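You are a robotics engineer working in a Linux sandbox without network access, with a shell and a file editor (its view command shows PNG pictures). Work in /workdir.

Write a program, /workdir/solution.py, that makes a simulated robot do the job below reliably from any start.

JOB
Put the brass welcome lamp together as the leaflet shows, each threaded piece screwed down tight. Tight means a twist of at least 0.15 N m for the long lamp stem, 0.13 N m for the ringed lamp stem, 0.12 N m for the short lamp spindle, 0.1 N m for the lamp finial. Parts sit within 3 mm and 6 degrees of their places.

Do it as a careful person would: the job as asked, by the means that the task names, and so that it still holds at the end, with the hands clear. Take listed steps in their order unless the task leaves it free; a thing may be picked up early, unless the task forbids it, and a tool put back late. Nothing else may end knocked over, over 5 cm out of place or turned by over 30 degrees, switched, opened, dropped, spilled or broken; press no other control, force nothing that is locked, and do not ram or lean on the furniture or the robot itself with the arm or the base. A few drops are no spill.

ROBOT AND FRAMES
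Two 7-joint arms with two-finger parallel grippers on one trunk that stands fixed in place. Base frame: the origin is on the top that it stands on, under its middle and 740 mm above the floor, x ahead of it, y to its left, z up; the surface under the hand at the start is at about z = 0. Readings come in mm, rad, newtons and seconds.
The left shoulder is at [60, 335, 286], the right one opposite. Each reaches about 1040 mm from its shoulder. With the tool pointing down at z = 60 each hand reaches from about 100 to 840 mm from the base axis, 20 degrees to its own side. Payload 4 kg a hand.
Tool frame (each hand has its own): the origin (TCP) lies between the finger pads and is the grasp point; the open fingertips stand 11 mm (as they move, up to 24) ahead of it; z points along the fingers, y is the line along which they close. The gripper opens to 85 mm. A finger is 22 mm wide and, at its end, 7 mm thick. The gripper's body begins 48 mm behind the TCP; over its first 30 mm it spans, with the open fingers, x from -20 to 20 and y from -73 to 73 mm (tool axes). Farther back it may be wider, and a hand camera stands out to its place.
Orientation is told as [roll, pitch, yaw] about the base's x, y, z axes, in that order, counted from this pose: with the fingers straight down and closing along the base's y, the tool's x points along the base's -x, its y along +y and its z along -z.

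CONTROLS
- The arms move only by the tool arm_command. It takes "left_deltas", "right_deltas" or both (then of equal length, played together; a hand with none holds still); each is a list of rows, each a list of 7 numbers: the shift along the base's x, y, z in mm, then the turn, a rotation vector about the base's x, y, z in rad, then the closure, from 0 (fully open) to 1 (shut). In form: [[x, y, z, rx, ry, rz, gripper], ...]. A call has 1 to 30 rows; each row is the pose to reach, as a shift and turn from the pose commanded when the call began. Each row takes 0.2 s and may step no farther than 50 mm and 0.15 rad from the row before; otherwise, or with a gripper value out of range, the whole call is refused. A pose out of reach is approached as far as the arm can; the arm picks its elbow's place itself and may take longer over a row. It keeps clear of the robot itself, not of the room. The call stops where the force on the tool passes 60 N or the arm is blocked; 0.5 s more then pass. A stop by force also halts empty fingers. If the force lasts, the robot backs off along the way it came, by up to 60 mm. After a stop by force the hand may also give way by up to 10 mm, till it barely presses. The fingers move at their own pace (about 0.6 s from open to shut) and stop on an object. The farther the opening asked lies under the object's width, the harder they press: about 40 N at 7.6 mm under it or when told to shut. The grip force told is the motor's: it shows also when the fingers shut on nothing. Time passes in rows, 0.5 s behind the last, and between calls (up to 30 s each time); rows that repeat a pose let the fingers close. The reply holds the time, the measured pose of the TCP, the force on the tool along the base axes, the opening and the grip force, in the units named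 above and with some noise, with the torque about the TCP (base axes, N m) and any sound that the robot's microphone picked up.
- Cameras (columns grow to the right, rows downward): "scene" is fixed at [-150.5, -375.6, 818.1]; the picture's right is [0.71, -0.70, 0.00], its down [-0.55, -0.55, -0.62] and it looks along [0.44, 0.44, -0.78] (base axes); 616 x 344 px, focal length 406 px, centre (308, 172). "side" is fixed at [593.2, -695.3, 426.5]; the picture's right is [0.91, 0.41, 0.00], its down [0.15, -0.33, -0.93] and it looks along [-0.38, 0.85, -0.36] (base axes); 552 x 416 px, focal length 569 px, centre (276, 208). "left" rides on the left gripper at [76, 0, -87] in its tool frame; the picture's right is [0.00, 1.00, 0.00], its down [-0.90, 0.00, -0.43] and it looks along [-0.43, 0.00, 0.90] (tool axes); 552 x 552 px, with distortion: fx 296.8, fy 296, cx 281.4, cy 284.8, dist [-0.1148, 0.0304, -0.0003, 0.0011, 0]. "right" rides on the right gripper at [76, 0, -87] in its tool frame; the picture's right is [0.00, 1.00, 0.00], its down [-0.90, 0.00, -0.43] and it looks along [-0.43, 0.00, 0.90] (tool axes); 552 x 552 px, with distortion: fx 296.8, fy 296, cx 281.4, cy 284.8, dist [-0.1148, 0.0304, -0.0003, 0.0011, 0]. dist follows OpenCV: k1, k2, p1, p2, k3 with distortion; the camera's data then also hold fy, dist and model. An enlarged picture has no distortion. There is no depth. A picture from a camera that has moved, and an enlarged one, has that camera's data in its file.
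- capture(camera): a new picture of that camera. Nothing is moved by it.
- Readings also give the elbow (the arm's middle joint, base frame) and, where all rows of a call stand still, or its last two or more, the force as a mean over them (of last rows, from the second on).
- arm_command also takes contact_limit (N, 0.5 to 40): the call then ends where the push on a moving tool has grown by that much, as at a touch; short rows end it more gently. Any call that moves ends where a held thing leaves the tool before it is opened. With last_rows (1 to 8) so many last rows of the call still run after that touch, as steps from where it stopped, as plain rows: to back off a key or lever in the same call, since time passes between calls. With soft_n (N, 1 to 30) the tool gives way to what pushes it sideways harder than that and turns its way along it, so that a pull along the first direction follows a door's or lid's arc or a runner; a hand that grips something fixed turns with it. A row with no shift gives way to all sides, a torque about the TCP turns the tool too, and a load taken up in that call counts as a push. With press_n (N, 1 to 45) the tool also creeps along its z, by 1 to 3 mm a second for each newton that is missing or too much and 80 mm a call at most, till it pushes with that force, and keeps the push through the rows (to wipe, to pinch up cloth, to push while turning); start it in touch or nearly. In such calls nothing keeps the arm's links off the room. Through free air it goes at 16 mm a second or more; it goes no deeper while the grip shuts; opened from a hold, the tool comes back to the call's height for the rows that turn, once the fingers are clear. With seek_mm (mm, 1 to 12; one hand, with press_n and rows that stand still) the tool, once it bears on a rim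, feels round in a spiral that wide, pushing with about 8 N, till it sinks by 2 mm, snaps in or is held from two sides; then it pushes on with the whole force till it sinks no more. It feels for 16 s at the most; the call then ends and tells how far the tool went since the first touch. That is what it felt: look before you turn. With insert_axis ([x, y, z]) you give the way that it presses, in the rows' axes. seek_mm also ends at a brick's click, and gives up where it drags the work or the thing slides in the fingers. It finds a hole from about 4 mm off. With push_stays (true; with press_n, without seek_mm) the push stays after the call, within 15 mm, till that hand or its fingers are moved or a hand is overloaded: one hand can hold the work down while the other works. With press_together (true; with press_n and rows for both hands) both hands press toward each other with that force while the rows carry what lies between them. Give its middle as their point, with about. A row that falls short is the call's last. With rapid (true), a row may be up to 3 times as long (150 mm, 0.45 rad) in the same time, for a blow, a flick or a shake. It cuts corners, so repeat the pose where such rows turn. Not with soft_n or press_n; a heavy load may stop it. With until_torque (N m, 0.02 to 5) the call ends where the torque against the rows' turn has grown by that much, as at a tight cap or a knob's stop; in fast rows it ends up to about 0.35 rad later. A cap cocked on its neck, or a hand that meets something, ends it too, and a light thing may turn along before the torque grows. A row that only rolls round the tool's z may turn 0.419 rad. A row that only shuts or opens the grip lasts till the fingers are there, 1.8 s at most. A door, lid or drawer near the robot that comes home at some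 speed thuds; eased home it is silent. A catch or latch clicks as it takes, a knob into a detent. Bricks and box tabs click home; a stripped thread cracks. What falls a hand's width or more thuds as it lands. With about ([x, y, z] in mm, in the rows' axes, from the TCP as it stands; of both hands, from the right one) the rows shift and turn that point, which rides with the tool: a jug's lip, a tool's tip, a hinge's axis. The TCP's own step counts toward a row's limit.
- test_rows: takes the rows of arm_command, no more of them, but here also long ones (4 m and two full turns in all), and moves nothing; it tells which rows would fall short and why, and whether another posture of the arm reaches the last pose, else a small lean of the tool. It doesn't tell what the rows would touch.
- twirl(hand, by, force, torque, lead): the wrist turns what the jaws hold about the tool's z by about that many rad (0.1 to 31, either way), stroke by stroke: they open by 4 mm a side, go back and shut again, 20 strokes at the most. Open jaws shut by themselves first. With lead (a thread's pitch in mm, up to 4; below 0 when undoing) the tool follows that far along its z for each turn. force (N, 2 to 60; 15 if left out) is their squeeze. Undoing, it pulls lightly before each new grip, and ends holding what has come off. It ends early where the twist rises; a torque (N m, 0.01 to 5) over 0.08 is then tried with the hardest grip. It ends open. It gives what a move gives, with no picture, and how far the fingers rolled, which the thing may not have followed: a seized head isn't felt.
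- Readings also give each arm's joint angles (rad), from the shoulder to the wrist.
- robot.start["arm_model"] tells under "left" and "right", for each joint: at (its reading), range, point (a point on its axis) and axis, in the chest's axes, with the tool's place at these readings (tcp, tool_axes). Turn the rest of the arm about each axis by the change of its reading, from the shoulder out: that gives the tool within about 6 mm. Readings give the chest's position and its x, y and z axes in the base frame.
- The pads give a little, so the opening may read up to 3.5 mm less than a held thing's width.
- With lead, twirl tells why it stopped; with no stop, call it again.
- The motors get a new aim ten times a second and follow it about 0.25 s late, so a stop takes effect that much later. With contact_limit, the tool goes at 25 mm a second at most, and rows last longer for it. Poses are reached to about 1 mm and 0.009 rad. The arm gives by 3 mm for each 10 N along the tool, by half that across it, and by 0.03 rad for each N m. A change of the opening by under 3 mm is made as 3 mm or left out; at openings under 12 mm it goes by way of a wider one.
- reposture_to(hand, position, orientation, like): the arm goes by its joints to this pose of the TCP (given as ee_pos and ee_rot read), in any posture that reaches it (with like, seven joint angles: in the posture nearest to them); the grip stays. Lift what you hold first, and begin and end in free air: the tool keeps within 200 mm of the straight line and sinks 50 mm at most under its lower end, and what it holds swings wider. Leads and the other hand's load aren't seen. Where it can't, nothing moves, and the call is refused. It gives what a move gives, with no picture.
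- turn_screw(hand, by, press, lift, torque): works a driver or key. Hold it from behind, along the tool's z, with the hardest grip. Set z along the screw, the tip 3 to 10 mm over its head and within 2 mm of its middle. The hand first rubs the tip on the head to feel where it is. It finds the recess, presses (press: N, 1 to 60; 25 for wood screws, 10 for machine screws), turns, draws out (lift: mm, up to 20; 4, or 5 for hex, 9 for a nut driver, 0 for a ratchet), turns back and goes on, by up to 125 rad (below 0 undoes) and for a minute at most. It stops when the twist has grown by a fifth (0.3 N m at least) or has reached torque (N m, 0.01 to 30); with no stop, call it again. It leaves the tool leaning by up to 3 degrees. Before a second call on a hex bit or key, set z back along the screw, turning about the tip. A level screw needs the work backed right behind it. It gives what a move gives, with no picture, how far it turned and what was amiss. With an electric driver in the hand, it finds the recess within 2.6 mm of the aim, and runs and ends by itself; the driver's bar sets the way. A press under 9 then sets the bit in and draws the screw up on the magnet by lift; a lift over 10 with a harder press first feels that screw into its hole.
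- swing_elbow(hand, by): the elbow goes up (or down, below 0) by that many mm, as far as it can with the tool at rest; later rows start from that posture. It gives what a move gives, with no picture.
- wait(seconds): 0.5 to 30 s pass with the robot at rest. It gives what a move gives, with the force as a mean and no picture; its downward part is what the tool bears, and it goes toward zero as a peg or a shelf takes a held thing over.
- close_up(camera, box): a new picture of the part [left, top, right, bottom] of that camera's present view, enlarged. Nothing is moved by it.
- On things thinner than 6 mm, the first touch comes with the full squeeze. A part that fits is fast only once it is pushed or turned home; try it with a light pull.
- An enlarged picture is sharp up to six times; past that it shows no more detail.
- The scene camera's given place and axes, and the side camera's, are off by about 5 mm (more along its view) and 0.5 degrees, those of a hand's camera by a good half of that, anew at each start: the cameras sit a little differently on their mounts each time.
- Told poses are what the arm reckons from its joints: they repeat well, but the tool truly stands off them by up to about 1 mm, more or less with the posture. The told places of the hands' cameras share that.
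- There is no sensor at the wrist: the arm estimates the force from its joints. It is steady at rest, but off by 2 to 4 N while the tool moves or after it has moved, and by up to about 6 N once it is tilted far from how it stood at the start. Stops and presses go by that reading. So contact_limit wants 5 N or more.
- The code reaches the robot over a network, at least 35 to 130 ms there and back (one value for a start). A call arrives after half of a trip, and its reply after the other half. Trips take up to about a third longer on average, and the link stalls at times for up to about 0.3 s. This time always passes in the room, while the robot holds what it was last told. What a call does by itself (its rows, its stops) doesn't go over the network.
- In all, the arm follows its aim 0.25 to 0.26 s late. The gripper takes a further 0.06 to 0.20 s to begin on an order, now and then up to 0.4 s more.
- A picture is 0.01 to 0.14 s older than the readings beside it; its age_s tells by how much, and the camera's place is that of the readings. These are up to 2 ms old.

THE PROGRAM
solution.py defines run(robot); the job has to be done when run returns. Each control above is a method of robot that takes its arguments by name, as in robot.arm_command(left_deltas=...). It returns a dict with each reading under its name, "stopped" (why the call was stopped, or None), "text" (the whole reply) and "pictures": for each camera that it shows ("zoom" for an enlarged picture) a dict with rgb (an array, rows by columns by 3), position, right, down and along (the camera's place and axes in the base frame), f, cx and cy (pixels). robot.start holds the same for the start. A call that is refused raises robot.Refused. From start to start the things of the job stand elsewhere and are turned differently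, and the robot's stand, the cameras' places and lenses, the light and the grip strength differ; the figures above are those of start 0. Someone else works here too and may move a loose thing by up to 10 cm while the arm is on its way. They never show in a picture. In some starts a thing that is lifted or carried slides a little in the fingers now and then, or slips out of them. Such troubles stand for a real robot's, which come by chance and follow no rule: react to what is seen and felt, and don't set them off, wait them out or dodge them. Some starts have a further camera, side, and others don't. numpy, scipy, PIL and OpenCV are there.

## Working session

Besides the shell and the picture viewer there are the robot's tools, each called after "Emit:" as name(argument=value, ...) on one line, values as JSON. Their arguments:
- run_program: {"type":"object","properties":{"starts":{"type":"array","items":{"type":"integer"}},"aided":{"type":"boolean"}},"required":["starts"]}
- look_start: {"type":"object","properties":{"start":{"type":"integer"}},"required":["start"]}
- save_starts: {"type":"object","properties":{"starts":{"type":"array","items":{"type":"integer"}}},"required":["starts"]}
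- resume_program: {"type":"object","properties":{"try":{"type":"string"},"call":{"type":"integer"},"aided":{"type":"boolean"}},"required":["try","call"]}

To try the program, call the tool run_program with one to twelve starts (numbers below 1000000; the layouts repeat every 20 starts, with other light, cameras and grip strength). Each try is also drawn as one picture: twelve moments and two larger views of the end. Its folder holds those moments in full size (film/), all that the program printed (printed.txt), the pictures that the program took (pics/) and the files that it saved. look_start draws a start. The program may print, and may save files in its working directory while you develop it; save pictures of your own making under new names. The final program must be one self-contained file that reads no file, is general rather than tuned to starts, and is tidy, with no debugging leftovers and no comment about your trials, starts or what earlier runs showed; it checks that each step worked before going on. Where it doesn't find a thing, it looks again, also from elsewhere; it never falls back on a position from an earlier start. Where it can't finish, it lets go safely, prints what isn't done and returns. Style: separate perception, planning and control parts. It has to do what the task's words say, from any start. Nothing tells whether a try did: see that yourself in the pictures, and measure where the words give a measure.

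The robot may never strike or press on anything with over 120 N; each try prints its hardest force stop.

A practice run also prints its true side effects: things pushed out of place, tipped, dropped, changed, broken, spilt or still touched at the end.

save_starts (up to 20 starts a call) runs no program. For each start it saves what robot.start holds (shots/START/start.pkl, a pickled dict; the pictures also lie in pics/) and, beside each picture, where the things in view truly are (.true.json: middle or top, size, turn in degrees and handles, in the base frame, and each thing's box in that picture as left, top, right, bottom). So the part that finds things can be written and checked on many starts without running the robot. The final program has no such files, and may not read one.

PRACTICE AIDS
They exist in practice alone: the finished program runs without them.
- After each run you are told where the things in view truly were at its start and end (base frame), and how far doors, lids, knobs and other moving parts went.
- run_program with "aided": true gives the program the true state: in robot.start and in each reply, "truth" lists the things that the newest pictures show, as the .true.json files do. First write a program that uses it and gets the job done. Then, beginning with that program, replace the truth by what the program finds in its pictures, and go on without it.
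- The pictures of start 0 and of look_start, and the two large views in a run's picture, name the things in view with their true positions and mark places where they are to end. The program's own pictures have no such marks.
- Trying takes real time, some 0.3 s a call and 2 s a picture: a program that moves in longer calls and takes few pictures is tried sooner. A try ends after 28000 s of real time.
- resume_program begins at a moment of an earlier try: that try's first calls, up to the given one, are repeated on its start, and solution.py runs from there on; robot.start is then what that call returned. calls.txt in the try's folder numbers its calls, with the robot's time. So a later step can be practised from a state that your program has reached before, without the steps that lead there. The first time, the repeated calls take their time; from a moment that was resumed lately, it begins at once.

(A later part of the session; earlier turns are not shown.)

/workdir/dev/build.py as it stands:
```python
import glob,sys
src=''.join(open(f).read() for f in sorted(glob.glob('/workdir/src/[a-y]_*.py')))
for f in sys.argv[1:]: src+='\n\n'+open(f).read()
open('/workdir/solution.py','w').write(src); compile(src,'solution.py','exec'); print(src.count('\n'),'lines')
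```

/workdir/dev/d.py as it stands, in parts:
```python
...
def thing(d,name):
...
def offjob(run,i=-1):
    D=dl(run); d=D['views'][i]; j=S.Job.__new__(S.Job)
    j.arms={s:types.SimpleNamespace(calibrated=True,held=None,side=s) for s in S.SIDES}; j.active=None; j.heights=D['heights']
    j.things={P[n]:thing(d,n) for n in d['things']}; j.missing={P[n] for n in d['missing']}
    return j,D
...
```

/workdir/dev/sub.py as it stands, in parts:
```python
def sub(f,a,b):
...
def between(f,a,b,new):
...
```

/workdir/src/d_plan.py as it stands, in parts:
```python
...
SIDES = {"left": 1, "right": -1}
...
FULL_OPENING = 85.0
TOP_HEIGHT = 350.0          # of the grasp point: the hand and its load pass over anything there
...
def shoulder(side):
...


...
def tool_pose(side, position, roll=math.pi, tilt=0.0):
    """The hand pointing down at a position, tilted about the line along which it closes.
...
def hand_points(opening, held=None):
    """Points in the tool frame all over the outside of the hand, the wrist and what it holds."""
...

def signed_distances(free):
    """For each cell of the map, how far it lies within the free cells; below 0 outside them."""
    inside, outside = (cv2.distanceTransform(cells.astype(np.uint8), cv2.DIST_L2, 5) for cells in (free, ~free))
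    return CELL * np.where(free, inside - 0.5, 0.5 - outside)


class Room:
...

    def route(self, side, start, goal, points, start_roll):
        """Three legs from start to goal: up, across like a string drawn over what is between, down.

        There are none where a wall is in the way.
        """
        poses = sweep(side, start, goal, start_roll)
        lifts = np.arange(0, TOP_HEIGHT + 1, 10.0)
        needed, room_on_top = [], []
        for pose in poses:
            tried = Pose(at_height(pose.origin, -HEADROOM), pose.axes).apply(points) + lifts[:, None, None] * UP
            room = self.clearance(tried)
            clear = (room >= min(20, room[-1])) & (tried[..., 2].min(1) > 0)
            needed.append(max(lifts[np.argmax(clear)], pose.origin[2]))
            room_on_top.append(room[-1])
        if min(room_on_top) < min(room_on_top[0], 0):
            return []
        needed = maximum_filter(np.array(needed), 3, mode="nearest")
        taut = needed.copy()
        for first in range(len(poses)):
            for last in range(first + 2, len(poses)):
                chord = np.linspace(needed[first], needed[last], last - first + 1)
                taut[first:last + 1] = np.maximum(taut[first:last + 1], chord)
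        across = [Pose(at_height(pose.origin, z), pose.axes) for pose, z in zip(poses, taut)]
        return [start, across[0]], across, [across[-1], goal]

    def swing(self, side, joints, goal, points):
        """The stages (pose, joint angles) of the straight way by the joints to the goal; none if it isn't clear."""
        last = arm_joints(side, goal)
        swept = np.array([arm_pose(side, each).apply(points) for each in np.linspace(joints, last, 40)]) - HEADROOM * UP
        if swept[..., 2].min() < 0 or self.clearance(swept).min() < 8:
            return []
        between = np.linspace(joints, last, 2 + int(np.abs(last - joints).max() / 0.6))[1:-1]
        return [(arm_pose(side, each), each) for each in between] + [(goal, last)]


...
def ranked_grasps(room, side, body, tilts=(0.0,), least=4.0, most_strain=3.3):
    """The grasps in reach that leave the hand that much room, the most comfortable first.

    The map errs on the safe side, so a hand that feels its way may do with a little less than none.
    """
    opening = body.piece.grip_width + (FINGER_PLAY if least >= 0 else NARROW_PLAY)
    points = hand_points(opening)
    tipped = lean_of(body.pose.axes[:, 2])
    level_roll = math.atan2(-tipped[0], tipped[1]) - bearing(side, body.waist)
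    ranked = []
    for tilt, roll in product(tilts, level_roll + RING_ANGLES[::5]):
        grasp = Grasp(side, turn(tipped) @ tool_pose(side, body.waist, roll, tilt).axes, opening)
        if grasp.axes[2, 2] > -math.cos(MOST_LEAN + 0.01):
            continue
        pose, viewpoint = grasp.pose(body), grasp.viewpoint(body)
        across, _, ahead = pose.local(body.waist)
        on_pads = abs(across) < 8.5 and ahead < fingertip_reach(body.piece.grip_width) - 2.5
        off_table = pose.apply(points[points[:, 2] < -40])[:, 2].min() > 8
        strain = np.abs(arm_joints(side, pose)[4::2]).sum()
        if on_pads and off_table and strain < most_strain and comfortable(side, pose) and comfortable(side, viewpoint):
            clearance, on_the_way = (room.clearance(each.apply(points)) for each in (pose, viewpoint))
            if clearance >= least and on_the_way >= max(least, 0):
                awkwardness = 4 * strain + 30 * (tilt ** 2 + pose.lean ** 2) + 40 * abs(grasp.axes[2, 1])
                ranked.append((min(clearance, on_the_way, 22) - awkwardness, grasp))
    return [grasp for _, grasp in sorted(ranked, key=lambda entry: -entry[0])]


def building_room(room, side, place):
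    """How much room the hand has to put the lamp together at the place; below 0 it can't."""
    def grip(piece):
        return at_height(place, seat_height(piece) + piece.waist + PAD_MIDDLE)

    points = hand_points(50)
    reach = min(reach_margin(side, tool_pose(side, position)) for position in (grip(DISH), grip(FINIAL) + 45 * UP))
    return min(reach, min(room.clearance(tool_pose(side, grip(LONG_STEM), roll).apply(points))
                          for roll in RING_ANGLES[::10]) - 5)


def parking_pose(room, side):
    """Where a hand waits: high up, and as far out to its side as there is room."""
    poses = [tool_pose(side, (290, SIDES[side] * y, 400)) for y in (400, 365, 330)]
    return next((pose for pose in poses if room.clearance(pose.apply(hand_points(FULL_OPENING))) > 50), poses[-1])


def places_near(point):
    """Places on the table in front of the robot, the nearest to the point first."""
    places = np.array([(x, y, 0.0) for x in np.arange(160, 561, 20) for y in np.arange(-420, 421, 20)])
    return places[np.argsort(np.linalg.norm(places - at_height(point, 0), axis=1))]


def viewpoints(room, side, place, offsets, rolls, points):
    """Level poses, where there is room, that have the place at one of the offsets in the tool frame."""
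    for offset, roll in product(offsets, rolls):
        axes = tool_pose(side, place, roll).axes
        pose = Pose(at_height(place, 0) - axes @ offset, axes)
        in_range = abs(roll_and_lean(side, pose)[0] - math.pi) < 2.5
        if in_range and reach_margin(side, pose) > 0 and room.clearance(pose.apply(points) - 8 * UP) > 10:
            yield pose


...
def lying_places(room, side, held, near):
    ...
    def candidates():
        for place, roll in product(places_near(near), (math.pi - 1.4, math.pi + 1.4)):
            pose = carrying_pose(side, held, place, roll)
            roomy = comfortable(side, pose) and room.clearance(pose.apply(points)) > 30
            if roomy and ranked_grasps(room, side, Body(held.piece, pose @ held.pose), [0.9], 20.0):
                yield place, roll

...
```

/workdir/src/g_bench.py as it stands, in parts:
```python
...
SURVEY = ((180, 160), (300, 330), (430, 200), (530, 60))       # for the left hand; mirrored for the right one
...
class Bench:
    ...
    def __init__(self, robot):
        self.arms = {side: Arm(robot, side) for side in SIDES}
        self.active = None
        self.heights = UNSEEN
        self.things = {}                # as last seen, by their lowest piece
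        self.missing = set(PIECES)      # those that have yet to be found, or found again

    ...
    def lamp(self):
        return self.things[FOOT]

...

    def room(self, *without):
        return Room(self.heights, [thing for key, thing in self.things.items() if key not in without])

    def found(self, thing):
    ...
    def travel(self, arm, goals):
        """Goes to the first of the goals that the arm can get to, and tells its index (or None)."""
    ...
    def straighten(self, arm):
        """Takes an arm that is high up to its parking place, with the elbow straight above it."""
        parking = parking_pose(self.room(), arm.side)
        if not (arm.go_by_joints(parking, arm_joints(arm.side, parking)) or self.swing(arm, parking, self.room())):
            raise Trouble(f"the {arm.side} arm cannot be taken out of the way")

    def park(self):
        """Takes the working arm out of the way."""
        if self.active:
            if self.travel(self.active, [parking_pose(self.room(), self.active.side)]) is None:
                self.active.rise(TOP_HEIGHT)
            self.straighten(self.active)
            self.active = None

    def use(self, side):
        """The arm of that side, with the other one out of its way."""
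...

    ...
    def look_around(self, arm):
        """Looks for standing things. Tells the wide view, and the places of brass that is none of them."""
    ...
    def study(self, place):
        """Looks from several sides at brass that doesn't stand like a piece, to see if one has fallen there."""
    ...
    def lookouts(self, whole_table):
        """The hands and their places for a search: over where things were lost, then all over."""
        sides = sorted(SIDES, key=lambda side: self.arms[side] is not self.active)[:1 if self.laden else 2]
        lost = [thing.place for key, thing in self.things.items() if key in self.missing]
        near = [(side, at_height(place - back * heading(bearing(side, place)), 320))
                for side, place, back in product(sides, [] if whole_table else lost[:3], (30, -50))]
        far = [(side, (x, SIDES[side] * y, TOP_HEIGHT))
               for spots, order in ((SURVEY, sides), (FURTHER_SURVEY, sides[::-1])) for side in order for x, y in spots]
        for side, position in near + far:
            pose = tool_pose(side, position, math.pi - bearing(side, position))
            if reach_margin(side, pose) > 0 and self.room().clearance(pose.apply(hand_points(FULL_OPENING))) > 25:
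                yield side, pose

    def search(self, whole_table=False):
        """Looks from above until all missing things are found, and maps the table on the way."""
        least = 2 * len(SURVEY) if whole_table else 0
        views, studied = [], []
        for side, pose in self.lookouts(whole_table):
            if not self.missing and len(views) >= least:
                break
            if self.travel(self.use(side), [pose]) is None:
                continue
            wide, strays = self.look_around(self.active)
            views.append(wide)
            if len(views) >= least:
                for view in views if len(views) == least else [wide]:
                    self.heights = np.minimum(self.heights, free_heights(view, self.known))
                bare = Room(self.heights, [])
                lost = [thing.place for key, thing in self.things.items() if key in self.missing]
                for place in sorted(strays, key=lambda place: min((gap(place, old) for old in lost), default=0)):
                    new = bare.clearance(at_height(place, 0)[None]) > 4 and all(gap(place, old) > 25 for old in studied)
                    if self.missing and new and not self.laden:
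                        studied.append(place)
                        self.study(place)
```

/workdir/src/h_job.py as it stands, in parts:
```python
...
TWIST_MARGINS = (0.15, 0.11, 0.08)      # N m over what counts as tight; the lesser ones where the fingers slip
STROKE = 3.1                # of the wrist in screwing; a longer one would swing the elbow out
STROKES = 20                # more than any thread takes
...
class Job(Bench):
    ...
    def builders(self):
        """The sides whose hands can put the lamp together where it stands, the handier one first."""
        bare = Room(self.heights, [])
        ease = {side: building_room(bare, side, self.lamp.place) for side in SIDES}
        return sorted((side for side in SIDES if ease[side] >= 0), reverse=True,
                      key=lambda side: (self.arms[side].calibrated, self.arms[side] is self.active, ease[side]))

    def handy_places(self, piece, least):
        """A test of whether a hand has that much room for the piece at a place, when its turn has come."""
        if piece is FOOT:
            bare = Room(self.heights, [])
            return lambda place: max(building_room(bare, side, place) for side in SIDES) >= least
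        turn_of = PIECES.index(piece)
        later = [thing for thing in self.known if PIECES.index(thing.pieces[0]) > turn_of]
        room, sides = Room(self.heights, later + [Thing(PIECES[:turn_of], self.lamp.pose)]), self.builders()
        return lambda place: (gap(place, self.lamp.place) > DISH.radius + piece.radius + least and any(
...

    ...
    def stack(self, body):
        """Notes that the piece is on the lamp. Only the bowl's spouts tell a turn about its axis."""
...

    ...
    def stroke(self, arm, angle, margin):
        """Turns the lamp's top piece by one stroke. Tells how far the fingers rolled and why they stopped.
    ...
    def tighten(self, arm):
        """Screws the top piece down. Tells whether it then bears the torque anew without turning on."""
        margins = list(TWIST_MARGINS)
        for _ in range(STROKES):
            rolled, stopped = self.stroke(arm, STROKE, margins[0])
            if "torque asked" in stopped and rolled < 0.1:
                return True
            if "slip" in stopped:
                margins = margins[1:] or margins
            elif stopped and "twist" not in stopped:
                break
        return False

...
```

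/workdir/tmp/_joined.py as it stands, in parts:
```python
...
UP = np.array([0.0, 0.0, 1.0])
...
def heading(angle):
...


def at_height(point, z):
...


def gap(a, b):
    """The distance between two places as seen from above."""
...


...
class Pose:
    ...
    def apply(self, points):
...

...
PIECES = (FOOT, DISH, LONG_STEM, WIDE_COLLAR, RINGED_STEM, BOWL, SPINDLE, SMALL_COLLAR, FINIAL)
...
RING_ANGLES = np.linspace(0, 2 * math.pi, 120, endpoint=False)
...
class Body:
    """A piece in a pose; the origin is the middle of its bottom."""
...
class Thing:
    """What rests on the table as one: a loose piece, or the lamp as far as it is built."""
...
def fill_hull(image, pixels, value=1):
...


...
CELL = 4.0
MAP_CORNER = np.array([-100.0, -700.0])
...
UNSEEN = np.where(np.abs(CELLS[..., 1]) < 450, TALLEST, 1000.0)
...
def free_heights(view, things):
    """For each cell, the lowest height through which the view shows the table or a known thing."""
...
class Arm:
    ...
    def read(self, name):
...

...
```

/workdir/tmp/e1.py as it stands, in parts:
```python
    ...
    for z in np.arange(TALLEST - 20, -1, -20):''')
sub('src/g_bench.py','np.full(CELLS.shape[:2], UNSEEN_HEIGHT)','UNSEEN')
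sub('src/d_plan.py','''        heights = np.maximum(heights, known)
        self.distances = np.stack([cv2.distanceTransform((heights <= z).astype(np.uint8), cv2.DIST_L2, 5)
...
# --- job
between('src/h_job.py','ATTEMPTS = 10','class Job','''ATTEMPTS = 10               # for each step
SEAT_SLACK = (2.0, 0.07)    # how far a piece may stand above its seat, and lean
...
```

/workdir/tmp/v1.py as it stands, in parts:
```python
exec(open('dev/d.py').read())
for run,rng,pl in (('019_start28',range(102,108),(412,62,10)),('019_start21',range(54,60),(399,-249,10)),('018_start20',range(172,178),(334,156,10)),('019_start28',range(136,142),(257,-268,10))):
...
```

```bash
cd /workdir; cat > tmp/e2.py <<'E'
import sys; sys.path.insert(0,'dev')
from sub import *
between('src/d_plan.py','def signed_distances','    def route','''def map_pixels(points):
    return ((points[:, :2] - MAP_CORNER) / CELL)[:, ::-1]


def signed_distances(free):
    """For each cell of the map, how far it lies within the free cells; below 0 outside them."""
    inside, outside = (cv2.distanceTransform(cells.astype(np.uint8), cv2.DIST_L2, 5) for cells in (free, ~free))
    return CELL * np.where(free, inside - 0.5, 0.5 - outside).clip(-100, 100)


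class Room:
    """The free space over the table, with the given things standing in it and the idle hand parked over it."""

    LAYER = 10.0

    def __init__(self, heights, things, parking):
        circle = np.array([heading(angle) for angle in RING_ANGLES])
        blocks = [rings[lower:lower + 2].reshape(-1, 3) for thing in things
                  for rings in map(Body.rings, thing.bodies) for lower in range(len(rings) - 1)]
        blocks += [at_height(shoulder(side), 345) + 50 * circle for side in SIDES] + [1000 * UP + 35 * circle]
        known = np.zeros(heights.shape, np.float32)
        for block in sorted(blocks, key=lambda block: block[:, 2].max()):
            fill_hull(known, map_pixels(block), block[:, 2].max())
        heights = np.maximum(heights, known)
        self.distances = np.stack([signed_distances(heights <= z) for z in np.arange(0, 360, self.LAYER)])
        self.from_other_hand = {None: np.full(heights.shape, np.inf)}
        for side, other in zip(SIDES, reversed(SIDES)):
            under = np.zeros(heights.shape, np.uint8)
            fill_hull(under, map_pixels(parking[other].apply(hand_points(FULL_OPENING))))
            self.from_other_hand[side] = signed_distances(under == 0) - 12

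    def clearance(self, points, side=None):
        """How far the points (along the last axis but one) of a side's hand stay from all that reaches up to them."""
        layers = np.clip((points[..., 2] - 4) // self.LAYER, 0, len(self.distances) - 1).astype(int)
        cells = np.round((points[..., :2] - MAP_CORNER) / CELL).astype(int)
        x, y = np.moveaxis(np.clip(cells, 0, np.array(self.distances.shape[1:]) - 1), -1, 0)
        return np.minimum(self.distances[layers, x, y], self.from_other_hand[side][x, y]).min(-1)

''')
f='src/d_plan.py'
sub(f,'There are none where a wall is in the way.','There are none where a wall or the other hand is in the way.')
sub(f,'room = self.clearance(tried)','room = self.clearance(tried, side)')
sub(f,'''        if swept[..., 2].min() < 0 or self.clearance(swept).min() < 8:
''','''        least = min(8, self.clearance(swept[0] + TOP_HEIGHT * UP, side))
        if swept[..., 2].min() < 0 or self.clearance(swept, side).min() < least:
''')
sub(f,'(room.clearance(each.apply(points)) for each','(room.clearance(each.apply(points), side) for each')
sub(f,'roll).apply(points))\n','roll).apply(points), side)\n')
sub(f,'room.clearance(pose.apply(points) - 8 * UP) > 10','room.clearance(pose.apply(points) - 8 * UP, side) > 10')
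sub(f,'room.clearance(pose.apply(points)) > 30','room.clearance(pose.apply(points), side) > 30')
between(f,'def parking_pose','def places_near','''def parking_poses(side):
    """Where a hand may wait high up, from far out on its side to straight ahead of its shoulder."""
    return [tool_pose(side, (290, SIDES[side] * y, 400)) for y in (400, 365, 330)]


def outermost_parking(room, side):
    poses = parking_poses(side)
    return next((pose for pose in poses if room.clearance(pose.apply(hand_points(FULL_OPENING))) > 50), poses[-1])


''')
f='src/g_bench.py'
sub(f,'''        self.heights = UNSEEN
''','''        self.parking = {side: parking_poses(side)[-1] for side in SIDES}
        self.heights = UNSEEN
''')
sub(f,'''    def room(self, *without):
        return Room(self.heights, [thing for key, thing in self.things.items() if key not in without])
''','''    def room_among(self, *things):
        return Room(self.heights, things, self.parking)

    def room(self, *without):
        return self.room_among(*(thing for key, thing in self.things.items() if key not in without))
''')
sub(f,'parking = parking_pose(self.room(), arm.side)','parking = self.parking[arm.side]')
sub(f,'[parking_pose(self.room(), self.active.side)]','[self.parking[self.active.side]]')
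sub(f,'self.room().clearance(pose.apply(hand_points(FULL_OPENING))) > 25','self.room().clearance(pose.apply(hand_points(FULL_OPENING)), side) > 20')
between(f,'    def search',None,'''    def search(self, whole_table=False):
        """Looks from above until all missing things are found, and maps the table on the way."""
        looks_due = 2 * len(SURVEY) if whole_table else 0
        studied = []
        for side, pose in self.lookouts(whole_table):
            if not self.missing and looks_due <= 0:
                break
            if self.travel(self.use(side), [pose]) is None:
                continue
            looks_due -= 1
            wide, strays = self.look_around(self.active)
            self.heights = np.minimum(self.heights, free_heights(wide, self.known))
            bare = self.room_among()
            self.parking[side] = outermost_parking(bare, side)
            lost = [thing.place for key, thing in self.things.items() if key in self.missing]
            for place in sorted(strays, key=lambda place: min((gap(place, old) for old in lost), default=0)):
                new = bare.clearance(at_height(place, 0)[None]) > 4 and all(gap(place, old) > 25 for old in studied)
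                if self.missing and new and looks_due <= 0 and not self.laden:
                    studied.append(place)
                    self.study(place)
''')
f='src/h_job.py'
s=open(f).read().replace('Room(self.heights, [])','self.room_among()').replace('Room(self.heights, later + [Thing(PIECES[:turn_of], self.lamp.pose)])','self.room_among(*later, Thing(PIECES[:turn_of], self.lamp.pose))'); open(f,'w').write(s)
sub(f,'''        margins = list(TWIST_MARGINS)
        for _ in range(STROKES):
            rolled, stopped = self.stroke(arm, STROKE, margins[0])
            if "torque asked" in stopped and rolled < 0.1:
                return True
            if "slip" in stopped:
                margins = margins[1:] or margins
''','''        margins, stopped = TWIST_MARGINS, ""
        for _ in range(STROKES):
            seemed_tight = bool(stopped)
            rolled, stopped = self.stroke(arm, STROKE, margins[0])
            if "torque asked" in stopped and rolled < 0.1:
                return True
            if "slip" in stopped or (stopped and seemed_tight):
                margins = margins[1:] or margins
''')
sub('dev/d.py',"j.heights=D['heights']","j.heights=D['heights']; j.parking={s:S.parking_poses(s)[-1] for s in S.SIDES}; j.parking={s:S.outermost_parking(j.room_among(),s) for s in S.SIDES}")
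E
python3 tmp/e2.py && python3 dev/build.py dev/hooks.py; grep -n "Room(" src/*.py; grep -n "the drip\|slipped" -A9 runs/022_start41/printed.txt | cut -c1-170 | head -50
```

```text
1884 lines
src/g_bench.py:35:        return Room(self.heights, things, self.parking)
13:Setback: the lamp drip dish has slipped out of the hand
14-[113 v35] spot lamp drip dish [225.59, 362.63]  z -0.15 sup 0.95/0.95
15-[119 v36] spot lamp drip dish [225.92, 362.48]  z -0.17 sup 0.93/0.93
16-[123 v36] pick_up left lamp drip dish roll 3.21 tilt -0.3 held [5.48, 0.08, 30.13] w 29.4 F 35.2
17-DEV hold [-0.053  0.431  0.12  -0.    -0.001 -0.01 ] 0.99 [-0.03   0.42   0.129 -0.001 -0.001 -0.011] 1.0
18-[132 v37] put_down done
19-[136 v38] spot lamp drip dish [299.81, 419.87]  z -0.13 sup 1.00/1.00
20-[141 v39] spot lamp drip dish [300.21, 420.18]  z -0.05 sup 1.00/1.00
21-[149 v39] pick_up left lamp drip dish roll 3.04 tilt 0.0 held [0.45, 0.03, 28.6] w 29.4 F 34.1
22-[152 v40] spot lamp foot [259.69, 182.09]  z -0.41 sup 0.97/0.97
--
31:Setback: the long lamp stem has slipped out of the hand
32-[187 v48] look_around strays [[455.0, -296.0]]
33-[193 v49] spot long lamp stem [346.76, -89.82]  z 0.01 sup 0.97/0.97
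34-[200 v50] spot long lamp stem [346.68, -89.92]  z -0.44 sup 0.94/1.00
35-[207 v50] pick_up left long lamp stem roll 3.33 tilt 0.0 held [0.35, 0.15, 42.2] w 29.4 F 35.0
36-[211 v51] spot lamp foot [259.45, 182.57]  z -0.10 sup 0.94/0.94
37-DEV hold [-0.129  0.413  0.113  0.001 -0.002  0.014] 1.0 [-1.482  0.373  1.319  0.001  0.021  0.002] 1.0
38-DEV depth long lamp stem [ 0.08 -0.43  4.09] [0.4, -0.5, -2.5] True
39-DEV twirl 1.553 None [ 0.2  0.  46. ] [ 0.    -0.006  0.   ] 1.59 [-0.506  0.354] 44.3
40-DEV twirl 3.107 None [ 0.1 -0.4 45.1] [-0.002 -0.     0.   ] 2.34 [-0.375  0.253] 45.0
```

```bash
cd /workdir; cat >> dev/drops.py <<'E'
ATTEMPTS = 6
E
python3 dev/build.py dev/hooks.py dev/drops.py
```

```text
1923 lines
```

Emit:
run_program(starts=[20,21,22,23,25,26,28,29,45,34])

```text
start 20: the program ran to its end; ended at 1022 s after 623 calls; force stops 0; side effects: none; picture: runs/023_start20/film.png
truly, at the start (base frame, mm): lamp foot middle [289.0, 28.0, 30.0], turned 164.0 degrees; lamp drip dish middle [445.0, 75.0, 8.0], turned 93.0 degrees; wide lamp collar middle [332.0, -117.0, 6.0], turned -136.0 degrees; lamp oil bowl middle [170.0, -216.0, 12.0], turned 108.0 degrees; small lamp collar middle [160.0, -34.0, 6.0], turned -141.0 degrees; long lamp stem middle [484.0, -119.0, 40.0], turned 27.0 degrees; ringed lamp stem middle [406.0, 307.0, 40.0], turned 130.0 degrees; short lamp spindle middle [236.0, 265.0, 25.0], turned 50.0 degrees; lamp finial middle [181.0, 132.0, 24.0], turned 91.0 degrees; lamp leaflet middle [647.0, 52.0, 133.0], turned -92.0 degrees; bell push module middle [360.0, -390.0, 17.0], turned -90.0 degrees; switch module middle [270.0, -390.0, 17.0], turned -90.0 degrees
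truly, at the end (base frame, mm): 
                                                                                                                                                                                                                                                                                                                                                                                                                                                                                                                                                                                                                                                                                                                                                                                                                                                                                                                                                                                                                                                                                                                                                                                                                                                                                                                                                                                                                                                                                                                                                                                                                                                                                                                                                                                                                                                                                                                                                                                                                                                                                                                                                                                                                                                                                                                                                                                                                                                           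                                                                                            .
END 1021.5 ringed lamp stem elbows 447 366

start 21: the program ran to its end; ended at 1348 s after 620 calls; force stops 0; side effects: none; picture: runs/023_start21/film.png
truly, at the start (base frame, mm): lamp foot middle [259.0, 182.0, 30.0], turned 30.0 degrees; lamp drip dish middle [226.0, 362.0, 8.0], turned -52.0 degrees; wide lamp collar middle [336.0, -13.0, 6.0], turned 101.0 degrees; lamp oil bowl middle [282.0, -186.0, 12.0], turned -59.0 degrees; small lamp collar middle [393.0, 185.0, 6.0], turned 62.0 degrees; long lamp stem middle [430.0, -156.0, 40.0], turned -144.0 degrees; ringed lamp stem middle [377.0, 255.0, 40.0], turned 31.0 degrees; short lamp spindle middle [417.0, 12.0, 25.0], turned -106.0 degrees; lamp finial middle [471.0, 281.0, 24.0], turned 34.0 degrees; lamp leaflet middle [647.0, 47.0, 133.0], turned -86.0 degrees; bell push module middle [360.0, -290.0, 17.0], turned -90.0 degrees
truly, at the end (base frame, mm): lamp foot middle [259.0, 183.0, 30.0], turned 31.0 degrees; lamp drip dish middle [258.0, 183.0, 43.0], turned -98.0 degrees; wide lamp collar middle [258.0, 183.0, 116.0], turned 94.0 degrees; lamp oil bowl middle [262.0, 187.0, 181.0], turned 145.0 degrees; small lamp collar middle [258.0, 183.0, 227.0], turned 56.0 degrees; long lamp stem middle [259.0, 183.0, 91.0], turned -138.0 degrees; ringed lamp stem middle [259.0, 183.0, 162.0], turned 3.0 degrees; short lamp spindle middle [259.0, 183.0, 217.0], turned -102.0 degrees; lamp finial middle [259.0, 183.0, 256.0], turned -60.0 degrees; switch module middle [270.0, -360.0, 17.0], turned -90.0 degrees; switch module middle [270.0, -430.0, 17.0], turned -90.0 degrees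; pilot light module middle [360.0, -360.0, 16.0], turned -90.0 degrees; switch module middle [270.0, -290.0, 17.0], turned -90.0 degrees; fuse holder module middle [360.0, -430.0, 18.0], turned -90.0 degrees; bell push module middle [360.0, -290.0, 17.0], turned -90.0 degrees; cover frame middle [455.0, -360.0, 4.0], turned -90.0 degrees
                                                                                                                                                                                                                                                                                                                                                                                                                                                                                                                                                                                                                                                                                                                                                                                                                                                                                                                                                                                                                                                                                                                                                                                                                                                                                                                                                                                                                                                                                                                                                                                                                                                                                                                                                                                                                                                                                                                                                                                                                                                                                                                                           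                                                                                                                                                                                                                                                                                                                                                                                                                 .
END 1347.9 lamp finial elbows 436 358

start 22: the program ran to its end; ended at 1703 s after 827 calls; force stops 0; side effects: none; picture: runs/023_start22/film.png
truly, at the start (base frame, mm): lamp foot middle [295.0, -69.0, 30.0], turned -91.0 degrees; lamp drip dish middle [340.0, 97.0, 8.0], turned -148.0 degrees; wide lamp collar middle [131.0, -87.0, 6.0], turned -50.0 degrees; lamp oil bowl middle [237.0, -261.0, 12.0], turned -127.0 degrees; small lamp collar middle [307.0, 350.0, 6.0], turned -134.0 degrees; long lamp stem middle [85.0, 41.0, 40.0], turned 144.0 degrees; ringed lamp stem middle [257.0, 231.0, 40.0], turned -92.0 degrees; short lamp spindle middle [226.0, 181.0, 25.0], turned 154.0 degrees; lamp finial middle [391.0, -102.0, 24.0], turned 50.0 degrees; lamp leaflet middle [552.0, 50.0, 133.0], turned -87.0 degrees; bell push module middle [260.0, -390.0, 17.0], turned -90.0 degrees; cover frame middle [355.0, -460.0, 4.0], turned -90.0 degrees; pilot light module middle [260.0, -460.0, 16.0], turned -90.0 degrees; switch module middle [170.0, -390.0, 17.0], turned -90.0 degrees
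truly, at the end (base frame, mm): lamp foot middle [295.0, -69.0, 30.0], turned -91.0 degrees; lamp drip dish middle [296.0, -70.0, 43.0], turned -159.0 degrees; wide lamp collar middle [296.0, -70.0, 116.0], turned -34.0 degrees; lamp oil bowl middle [295.0, -74.0, 181.0], turned -9.0 degrees; small lamp collar middle [296.0, -69.0, 227.0], turned 31.0 degrees; long lamp stem middle [295.0, -69.0, 91.0], turned -153.0 degrees; ringed lamp stem middle [295.0, -69.0, 162.0], turned 78.0 degrees; short lamp spindle middle [295.0, -69.0, 217.0], turned 97.0 degrees; lamp finial middle [295.0, -69.0, 256.0], turned 46.0 degrees; bell push module middle [260.0, -390.0, 17.0], turned -90.0 degrees; pilot light module middle [260.0, -460.0, 16.0], turned -90.0 degrees; switch module middle [170.0, -390.0, 17.0], turned -90.0 degrees; switch module middle [170.0, -460.0, 17.0], turned -90.0 degrees; cover frame middle [355.0, -460.0, 4.0], turned -90.0 degrees; fuse holder module middle [260.0, -530.0, 18.0], turned -90.0 degrees; switch module middle [170.0, -530.0, 17.0], turned -90.0 degrees
                                                                                                                                                                                                                                                                                                                                                                                                                                                                                                                                                                                                                                                                                                                                                                                                                                                                                                                                                                                                                                                                                                                                                                                                                                                                                                                                              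                                                                                                                                                                                                                                                                                                                                                                                                                                                                                                                                                                                                                                                                                                                                                                                                                                                                                                                                                                                                                                                                                                                                                                                                              .
END 1703.0 lamp finial elbows 364 396

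start 23: the program ran to its end; ended at 1242 s after 1011 calls; force stops 0; side effects: none; picture: runs/023_start23/film.png
truly, at the start (base frame, mm): lamp foot middle [269.0, -48.0, 30.0], turned 47.0 degrees; lamp drip dish middle [159.0, 153.0, 8.0], turned 134.0 degrees; wide lamp collar middle [400.0, -85.0, 6.0], turned -32.0 degrees; lamp oil bowl middle [399.0, -361.0, 12.0], turned 101.0 degrees; small lamp collar middle [457.0, 107.0, 6.0], turned -59.0 degrees; long lamp stem middle [438.0, -210.0, 40.0], turned -23.0 degrees; ringed lamp stem middle [410.0, 25.0, 40.0], turned 117.0 degrees; short lamp spindle middle [496.0, -1.0, 25.0], turned 83.0 degrees; lamp finial middle [472.0, -70.0, 24.0], turned -93.0 degrees; lamp leaflet middle [654.0, -92.0, 133.0], turned -91.0 degrees; bell push module middle [360.0, -490.0, 17.0], turned -90.0 degrees; switch module middle [270.0, -490.0, 17.0], turned -90.0 degrees; cover frame middle [455.0, -560.0, 4.0], turned -90.0 degrees; pilot light module middle [360.0, -560.0, 16.0], turned -90.0 degrees
truly, at the end (base frame, mm): lamp foot middle [269.0, -48.0, 30.0], turned 46.0 degrees; lamp drip dish middle [269.0, -48.0, 43.0], turned 110.0 degrees; wide lamp collar middle [269.0, -47.0, 116.0], turned 87.0 degrees; lamp oil bowl middle [399.0, -361.0, 12.0], turned 101.0 degrees; small lamp collar middle [457.0, 107.0, 6.0], turned -59.0 degrees; long lamp stem middle [269.0, -48.0, 91.0], turned -8.0 degrees; ringed lamp stem middle [280.0, -76.0, 78.0], turned 153.0 degrees; short lamp spindle middle [496.0, -1.0, 25.0], turned 83.0 degrees; lamp finial middle [472.0, -70.0, 24.0], turned -93.0 degrees; switch module middle [270.0, -490.0, 17.0], turned -90.0 degrees; bell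 push module middle [360.0, -490.0, 17.0], turned -90.0 degrees; switch module middle [270.0, -560.0, 17.0], turned -90.0 degrees; pilot light module middle [360.0, -560.0, 16.0], turned -90.0 degrees; switch module middle [270.0, -630.0, 17.0], turned -90.0 degrees
                                                                                                                                                                                                                                                                                                                                                                                                                                                                                                                                                                                                                                                                                                                                                                                                                                                                                                                                                                                                                                                                                                                                                                                                                                                                                                                                                                                                                                                                                                                                                                                                                                                                                                                                                                                                                                                                                                                                                                                                                                                                                                                                                                                                                     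                                                                                                                                                                                                                                                                                                                                  .
END 1242.0 wide lamp collar elbows 360 599

start 25: the program ran to its end; ended at 1445 s after 1174 calls; force stops 0; side effects: none; picture: runs/023_start25/film.png
truly, at the start (base frame, mm): lamp foot middle [331.0, 178.0, 30.0], turned 116.0 degrees; lamp drip dish middle [145.0, 78.0, 8.0], turned 104.0 degrees; wide lamp collar middle [148.0, -114.0, 6.0], turned -148.0 degrees; lamp oil bowl middle [433.0, -127.0, 12.0], turned -87.0 degrees; small lamp collar middle [460.0, 172.0, 6.0], turned 84.0 degrees; long lamp stem middle [401.0, 54.0, 40.0], turned 80.0 degrees; ringed lamp stem middle [472.0, 85.0, 40.0], turned 159.0 degrees; short lamp spindle middle [354.0, 351.0, 25.0], turned -156.0 degrees; lamp finial middle [281.0, 39.0, 24.0], turned -103.0 degrees; bell push module middle [360.0, -290.0, 17.0], turned -90.0 degrees; lamp leaflet middle [658.0, 177.0, 133.0], turned -87.0 degrees; switch module middle [270.0, -290.0, 17.0], turned -90.0 degrees; cover frame middle [455.0, -360.0, 4.0], turned -90.0 degrees; pilot light module middle [360.0, -360.0, 16.0], turned -90.0 degrees; switch module middle [270.0, -360.0, 17.0], turned -90.0 degrees
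truly, at the end (base frame, mm): lamp foot middle [331.0, 178.0, 30.0], turned 115.0 degrees; lamp drip dish middle [331.0, 178.0, 43.0], turned 91.0 degrees; wide lamp collar middle [331.0, 179.0, 116.0], turned -104.0 degrees; lamp oil bowl middle [433.0, -127.0, 12.0], turned -87.0 degrees; small lamp collar middle [460.0, 172.0, 6.0], turned 84.0 degrees; long lamp stem middle [331.0, 178.0, 91.0], turned 82.0 degrees; ringed lamp stem middle [307.0, 161.0, 78.0], turned 172.0 degrees; short lamp spindle middle [354.0, 351.0, 25.0], turned -156.0 degrees; lamp finial middle [281.0, 39.0, 24.0], turned -103.0 degrees; switch module middle [270.0, -430.0, 17.0], turned -90.0 degrees; switch module middle [270.0, -360.0, 17.0], turned -90.0 degrees; fuse holder module middle [360.0, -430.0, 18.0], turned -90.0 degrees; pilot light module middle [360.0, -360.0, 16.0], turned -90.0 degrees; switch module middle [270.0, -290.0, 17.0], turned -90.0 degrees; bell push module middle [360.0, -290.0, 17.0], turned -90.0 degrees; switchboard box middle [350.0, -595.0, 20.0], turned -90.0 degrees
                                                                                                                                                                                                                                                                                                                                                                                                                                                                                                                                                                                                                                                                                                                                                                                                                                                                                                                                                                                                                                                                                                                                                                                                                                                                                                                                            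                                                                                                                                                                                                                                                                                                                                                                                                                                                                                                                                                                                                                                                                                                                                                                                                                                                                                                                                                                                                                                                                                                                                                                                                           .
END 1444.6 wide lamp collar elbows 383 509

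start 26: the program ran to its end; ended at 1680 s after 868 calls; force stops 0; side effects: wl crown was dropped, not set down; wl spindle was dropped, not set down; wl bud was dropped, not set down; wl collar was dropped, not set down; picture: runs/023_start26/film.png
truly, at the start (base frame, mm): lamp foot middle [250.0, -18.0, 30.0], turned 84.0 degrees; lamp drip dish middle [262.0, 159.0, 8.0], turned -40.0 degrees; wide lamp collar middle [474.0, -9.0, 6.0], turned 97.0 degrees; lamp oil bowl middle [259.0, -197.0, 12.0], turned 92.0 degrees; small lamp collar middle [366.0, 42.0, 6.0], turned -5.0 degrees; long lamp stem middle [102.0, -3.0, 40.0], turned -150.0 degrees; ringed lamp stem middle [467.0, -123.0, 40.0], turned 67.0 degrees; short lamp spindle middle [420.0, 286.0, 25.0], turned 83.0 degrees; lamp finial middle [360.0, -73.0, 24.0], turned 71.0 degrees; bell push module middle [360.0, -390.0, 17.0], turned -90.0 degrees; lamp leaflet middle [650.0, -1.0, 133.0], turned -91.0 degrees; cover frame middle [455.0, -460.0, 4.0], turned -90.0 degrees; pilot light module middle [360.0, -460.0, 16.0], turned -90.0 degrees; switch module middle [270.0, -390.0, 17.0], turned -90.0 degrees; switch module middle [270.0, -460.0, 17.0], turned -90.0 degrees; fuse holder module middle [360.0, -530.0, 18.0], turned -90.0 degrees
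truly, at the end (base frame, mm): lamp foot middle [248.0, -15.0, 30.0], turned 83.0 degrees; lamp drip dish middle [248.0, -14.0, 43.0], turned -60.0 degrees; wide lamp collar middle [248.0, -14.0, 116.0], turned 171.0 degrees; lamp oil bowl middle [253.0, -12.0, 181.0], turned 114.0 degrees; small lamp collar middle [248.0, -14.0, 227.0], turned -169.0 degrees; long lamp stem middle [248.0, -15.0, 91.0], turned -106.0 degrees; ringed lamp stem middle [248.0, -15.0, 162.0], turned 49.0 degrees; short lamp spindle middle [248.0, -15.0, 217.0], turned 156.0 degrees; lamp finial middle [248.0, -15.0, 256.0], turned -39.0 degrees; switch module middle [270.0, -390.0, 17.0], turned -90.0 degrees; switch module middle [270.0, -460.0, 17.0], turned -90.0 degrees; bell push module middle [360.0, -390.0, 17.0], turned -90.0 degrees; pilot light module middle [360.0, -460.0, 16.0], turned -90.0 degrees; switch module middle [270.0, -530.0, 17.0], turned -90.0 degrees; fuse holder module middle [360.0, -530.0, 18.0], turned -90.0 degrees; cover frame middle [455.0, -460.0, 4.0], turned -90.0 degrees
                                                                                                                                                                                                                                                                                                                                                                                                                                                                                                                                                                                                                                                                                                                                                                                                                                                                                                                                                                                                                                                                                                                                                                                                                                                                                                                                           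                                                                                                                                                                                                                                                                                                                                                                                                                                                                                                                                                                                                                                                                                                                                                                                                                                                                                                                                                                                                                                                                                                                                                                                                                 .
END 1679.7 lamp finial elbows 443 519

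start 28: the program ran to its end; ended at 1006 s after 925 calls; force stops 0; side effects: none; picture: runs/023_start28/film.png
truly, at the start (base frame, mm): lamp foot middle [215.0, -82.0, 30.0], turned -92.0 degrees; lamp drip dish middle [231.0, 170.0, 8.0], turned 123.0 degrees; wide lamp collar middle [154.0, -193.0, 6.0], turned 105.0 degrees; lamp oil bowl middle [300.0, -234.0, 12.0], turned 132.0 degrees; small lamp collar middle [391.0, -61.0, 6.0], turned 104.0 degrees; long lamp stem middle [80.0, -99.0, 40.0], turned -144.0 degrees; ringed lamp stem middle [228.0, 23.0, 40.0], turned -149.0 degrees; short lamp spindle middle [277.0, 34.0, 25.0], turned 90.0 degrees; lamp finial middle [352.0, -10.0, 24.0], turned 97.0 degrees; lamp leaflet middle [536.0, -91.0, 133.0], turned -89.0 degrees; bell push module middle [260.0, -490.0, 17.0], turned -90.0 degrees; cover frame middle [355.0, -560.0, 4.0], turned -90.0 degrees; pilot light module middle [260.0, -560.0, 16.0], turned -90.0 degrees; switch module middle [170.0, -490.0, 17.0], turned -90.0 degrees
truly, at the end (base frame, mm): lamp foot middle [215.0, -82.0, 30.0], turned -92.0 degrees; lamp drip dish middle [215.0, -82.0, 44.0], turned 85.0 degrees; wide lamp collar middle [154.0, -193.0, 6.0], turned 105.0 degrees; lamp oil bowl middle [300.0, -234.0, 12.0], turned 132.0 degrees; small lamp collar middle [391.0, -61.0, 6.0], turned 104.0 degrees; long lamp stem middle [200.0, -79.0, 67.0], turned -107.0 degrees; ringed lamp stem middle [228.0, 23.0, 40.0], turned -149.0 degrees; short lamp spindle middle [277.0, 34.0, 25.0], turned 90.0 degrees; lamp finial middle [352.0, -10.0, 24.0], turned 97.0 degrees; bell push module middle [260.0, -490.0, 17.0], turned -90.0 degrees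; switch module middle [170.0, -490.0, 17.0], turned -90.0 degrees; pilot light module middle [260.0, -560.0, 16.0], turned -90.0 degrees; switch module middle [170.0, -560.0, 17.0], turned -90.0 degrees; cover frame middle [355.0, -560.0, 4.0], turned -90.0 degrees; fuse holder module middle [260.0, -630.0, 18.0], turned -90.0 degrees
                                                                                                                                                                                                                                                                                                                                                                                                                                                                                                                                                                                                                                                                                                                                                                                                                                                                                                                                                                                                                                                                                                                                                                                                                                                                                                                                                                                                                                                                                                                                                                                                                                                                                                                                                                                                                                                                                                                                                                                                                                                                                                                                              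                                                                                                                                                                                                                                                                                                                                                                                                           .
END 1005.5 lamp drip dish elbows 411 587

start 29: the program ran to its end; ended at 1487 s after 678 calls; force stops 0; side effects: none; picture: runs/023_start29/film.png
truly, at the start (base frame, mm): lamp foot middle [322.0, 63.0, 30.0], turned -159.0 degrees; lamp drip dish middle [260.0, 358.0, 8.0], turned 53.0 degrees; wide lamp collar middle [255.0, -111.0, 6.0], turned -98.0 degrees; lamp oil bowl middle [422.0, -104.0, 12.0], turned 23.0 degrees; small lamp collar middle [469.0, 225.0, 6.0], turned -128.0 degrees; long lamp stem middle [511.0, 20.0, 40.0], turned -3.0 degrees; ringed lamp stem middle [378.0, 244.0, 40.0], turned 19.0 degrees; short lamp spindle middle [457.0, 368.0, 25.0], turned 177.0 degrees; lamp finial middle [454.0, 23.0, 24.0], turned -103.0 degrees; lamp leaflet middle [657.0, -14.0, 133.0], turned -88.0 degrees; bell push module middle [360.0, -340.0, 17.0], turned -90.0 degrees; switch module middle [270.0, -340.0, 17.0], turned -90.0 degrees; cover frame middle [455.0, -410.0, 4.0], turned -90.0 degrees; pilot light module middle [360.0, -410.0, 16.0], turned -90.0 degrees; switch module middle [270.0, -410.0, 17.0], turned -90.0 degrees
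truly, at the end (base frame, mm): lamp foot middle [392.0, 105.0, 30.0], turned -157.0 degrees; lamp drip dish middle [392.0, 104.0, 43.0], turned 17.0 degrees; wide lamp collar middle [393.0, 105.0, 116.0], turned -73.0 degrees; lamp oil bowl middle [395.0, 101.0, 181.0], turned 35.0 degrees; small lamp collar middle [392.0, 105.0, 227.0], turned 89.0 degrees; long lamp stem middle [392.0, 105.0, 91.0], turned 141.0 degrees; ringed lamp stem middle [392.0, 105.0, 162.0], turned -21.0 degrees; short lamp spindle middle [392.0, 105.0, 217.0], turned 100.0 degrees; lamp finial middle [392.0, 105.0, 256.0], turned -25.0 degrees; switch module middle [270.0, -410.0, 17.0], turned -90.0 degrees; switch module middle [270.0, -340.0, 17.0], turned -90.0 degrees; pilot light module middle [360.0, -410.0, 16.0], turned -90.0 degrees; switch module middle [270.0, -480.0, 17.0], turned -90.0 degrees; bell push module middle [360.0, -340.0, 17.0], turned -90.0 degrees; fuse holder module middle [360.0, -480.0, 18.0], turned -90.0 degrees; cover frame middle [455.0, -410.0, 4.0], turned -90.0 degrees
                                                                                                                                                                                                                                                                                                                                                                                                                                                                                                                                                                                                                                                                                                                                                                                                                                                                                                                                                                                                                                                                                                                                                                                                                                                                                                                                             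                                                                                                                                                                                                                                                                                                                                                                                                                                                                                                                                                                                                                                                                                                                                                                                                                                                                                                                                                                                                                                                                                                                                                                                                               .
END 1487.2 lamp finial elbows 557 357

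start 45: the program ran to its end; ended at 1773 s after 1437 calls; force stops 0; side effects: none; picture: runs/023_start45/film.png
truly, at the start (base frame, mm): lamp foot middle [331.0, 178.0, 30.0], turned 116.0 degrees; lamp drip dish middle [145.0, 78.0, 8.0], turned 104.0 degrees; wide lamp collar middle [148.0, -114.0, 6.0], turned -148.0 degrees; lamp oil bowl middle [433.0, -127.0, 12.0], turned -87.0 degrees; small lamp collar middle [460.0, 172.0, 6.0], turned 84.0 degrees; long lamp stem middle [401.0, 55.0, 40.0], turned 80.0 degrees; ringed lamp stem middle [472.0, 85.0, 40.0], turned 159.0 degrees; short lamp spindle middle [354.0, 351.0, 25.0], turned -156.0 degrees; lamp finial middle [281.0, 39.0, 24.0], turned -103.0 degrees; lamp leaflet middle [657.0, 177.0, 133.0], turned -87.0 degrees; bell push module middle [360.0, -290.0, 17.0], turned -90.0 degrees; switch module middle [270.0, -290.0, 17.0], turned -90.0 degrees
truly, at the end (base frame, mm): lamp foot middle [331.0, 178.0, 30.0], turned 116.0 degrees; lamp drip dish middle [330.0, 179.0, 43.0], turned 59.0 degrees; wide lamp collar middle [362.0, 202.0, 49.0], turned -131.0 degrees; lamp oil bowl middle [433.0, -127.0, 12.0], turned -87.0 degrees; small lamp collar middle [460.0, 172.0, 6.0], turned 84.0 degrees; long lamp stem middle [331.0, 178.0, 91.0], turned 84.0 degrees; ringed lamp stem middle [472.0, 85.0, 40.0], turned 159.0 degrees; short lamp spindle middle [354.0, 351.0, 25.0], turned -156.0 degrees; lamp finial middle [281.0, 39.0, 24.0], turned -103.0 degrees; switch module middle [270.0, -430.0, 17.0], turned -90.0 degrees; switch module middle [270.0, -360.0, 17.0], turned -90.0 degrees; fuse holder module middle [360.0, -430.0, 18.0], turned -90.0 degrees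; pilot light module middle [360.0, -360.0, 16.0], turned -90.0 degrees; switch module middle [270.0, -290.0, 17.0], turned -90.0 degrees; bell push module middle [360.0, -290.0, 17.0], turned -90.0 degrees; switchboard box middle [350.0, -595.0, 20.0], turned -90.0 degrees
                                                                                                                                                                                                                                                                                                                                                                                                                                                                                                                                                                                                                                                                                                                                                                                                                                                                                                                                                                                                                                                                                                                                                                                                                                                                                                                                                                                                                                                                                                                                                                                                                                                                                                                                                                                                                                                                                                                                                                                                                                                                                                                                                                                                             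                                                                                                                                                                                                                                                                                                                                            .
END 1772.8 long lamp stem elbows 399 497

start 34: the program ran to its end; ended at 1399 s after 648 calls; force stops 0; side effects: none; picture: runs/023_start34/film.png
truly, at the start (base frame, mm): lamp foot middle [361.0, 109.0, 30.0], turned 56.0 degrees; lamp drip dish middle [128.0, 172.0, 8.0], turned 22.0 degrees; wide lamp collar middle [237.0, 5.0, 6.0], turned -178.0 degrees; lamp oil bowl middle [415.0, -422.0, 12.0], turned 63.0 degrees; small lamp collar middle [317.0, -26.0, 6.0], turned 46.0 degrees; long lamp stem middle [351.0, -98.0, 40.0], turned 43.0 degrees; ringed lamp stem middle [233.0, -243.0, 40.0], turned 90.0 degrees; short lamp spindle middle [248.0, -164.0, 25.0], turned -110.0 degrees; lamp finial middle [415.0, -259.0, 24.0], turned -109.0 degrees; lamp leaflet middle [594.0, -60.0, 133.0], turned -90.0 degrees; bell push module middle [310.0, -540.0, 17.0], turned -90.0 degrees; switch module middle [220.0, -540.0, 17.0], turned -90.0 degrees
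truly, at the end (base frame, mm): lamp foot middle [360.0, 109.0, 30.0], turned 52.0 degrees; lamp drip dish middle [360.0, 110.0, 43.0], turned 144.0 degrees; wide lamp collar middle [361.0, 110.0, 116.0], turned -151.0 degrees; lamp oil bowl middle [365.0, 108.0, 181.0], turned 77.0 degrees; small lamp collar middle [360.0, 109.0, 227.0], turned 69.0 degrees; long lamp stem middle [360.0, 109.0, 91.0], turned 25.0 degrees; ringed lamp stem middle [360.0, 109.0, 162.0], turned -133.0 degrees; short lamp spindle middle [360.0, 109.0, 217.0], turned -106.0 degrees; lamp finial middle [361.0, 109.0, 256.0], turned -101.0 degrees; bell push module middle [310.0, -540.0, 17.0], turned -90.0 degrees; switch module middle [220.0, -540.0, 17.0], turned -90.0 degrees; pilot light module middle [310.0, -610.0, 16.0], turned -90.0 degrees; switch module middle [220.0, -610.0, 17.0], turned -90.0 degrees
                                                                                                                                                                                                                                                                                                                                                                                                                                                                                                                                                                                                                                                                                                                                                                                                                                                                                                                                                                                                                                                                                                                                                                                                                                                                                                                                                                                                                                                                                                                                                   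                                                                                                                                                                                                                                                                                                                                                                                                                                                                                                                                                                                                                                                                                                                                                                                                                                                                                                                                                                                                         .
END 1398.9 lamp finial elbows 418 515
```

```bash
cd /workdir; for f in runs/023_*/printed.txt; do echo "== $f"; grep -h "FORCED DROP\|FELL\|Setback\|leant\|blocked" $f | grep -v "slipped" | sed -E 's/FORCED DROP (.*) \[.*, ([0-9.]+)\] lamp gap/D \1 z\2 g/; s/.*FELL .* mine/  ->/; s/Setback: the//; s/lamp //g; s/\[[-0-9., ]*\] axis \[[-0.]*, [-0.]*, 1.0\]/stands/' | uniq -c | sed -E 's/^ +1 //; s/^ +//' | tr '\n' '|' | cut -c1-900; echo; done; python3 - <<'E'
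import cv2,numpy as np
ims=[]
for s in (20,23,25,28,45):
    f=cv2.imread(f'/workdir/runs/023_start{s}/film.png'); print(f.shape)
E
```

```text
== runs/023_start20/printed.txt
D drip dish z63.0 g 1|-> ON LAMP|D long stem z70.0 g 1|-> ON LAMP|D wide collar z141.0 g 1|-> ON LAMP|D ringed stem z93.0 g 218|-> stands|D oil bowl z212.0 g 0|-> ON LAMP|oil bowl is not on the lamp|4  oil bowl or something near it is in the fingers' way|

== runs/023_start21/printed.txt
D drip dish z62.0 g 1|-> ON LAMP|D oil bowl z232.0 g 105|-> stands|D short spindle z181.0 g 150|-> stands|D small collar z245.0 g 1|-> ON LAMP|D finial z113.0 g 182|-> stands|

== runs/023_start22/printed.txt
D long stem z88.0 g 12|-> ON LAMP|long stem is not on the lamp|D ringed stem z134.0 g 0|-> ON LAMP|D small collar z272.0 g 107|-> stands|D finial z272.0 g 39|-> [431.2, 131.4, 11.6] axis [-0.98, 0.19, 0.05]|

== runs/023_start23/printed.txt
D drip dish z63.0 g 0|-> ON LAMP|D long stem z63.0 g 1|-> ON LAMP|D wide collar z161.0 g 105|-> stands|D ringed stem z161.0 g 1|-> ON LAMP|ringed stem is not on the lamp|4  ringed stem is not found|

== runs/023_start25/printed.txt
wide collar is not where it was|D wide collar z134.0 g 1|-> ON LAMP|D ringed stem z162.0 g 0|-> ON LAMP|ringed stem is not on the lamp|4  ringed stem is not found|

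== runs/023_start26/printed.txt
D drip dish z70.0 g 0|-> ON LAMP|D long stem z62.0 g 1|-> ON LAMP|D wide collar z161.0 g 11|-> ON LAMP|wide collar is not on the lamp|D ringed stem z134.0 g 1|-> ON LAMP|D oil bowl z128.0 g 117|-> stands|D short spindle z232.0 g 11|-> ON LAMP|short spindle is not on the lamp|D small collar z272.0 g 105|-> stands|D finial z199.0 g 104|-> [388.9, -57.3, 12.0] axis [0.9, 0.43, 0.04]|

== runs/023_start28/printed.txt
D drip dish z63.0 g 0|-> ON LAMP|short spindle is not where it was|D long stem z90.0 g 11|-> ON LAMP|long stem is not on the lamp|3  long stem is not found|

== runs/023_start29/printed.txt
foot is not where it was|D drip dish z111.0 g 152|-> stands|D long stem z63.0 g 1|-> ON LAMP|D oil bowl z172.0 g 117|-> stands|D short spindle z140.0 g 189|-> stands|D small collar z272.0 g 105|-> stands|D finial z272.0 g 105|-> stands|

== runs/023_start34/printed.txt
D drip dish z90.0 g 106|-> stands|drip dish is not where it was|D long stem z70.0 g 1|-> ON LAMP|D ringed stem z133.0 g 0|-> ON LAMP|D oil bowl z225.0 g 222|-> stands|D small collar z142.0 g 141|-> stands|small collar has shifted in the hand|

== runs/023_start45/printed.txt
D drip dish z90.0 g 105|-> stands|drip dish is not on the lamp|D long stem z63.0 g 1|-> ON LAMP|D wide collar z163.0 g 87|-> MISSING|5  wide collar is not found|

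(1000, 1280, 3)
(1000, 1280, 3)
(1000, 1280, 3)
(1000, 1280, 3)
(1000, 1280, 3)
```

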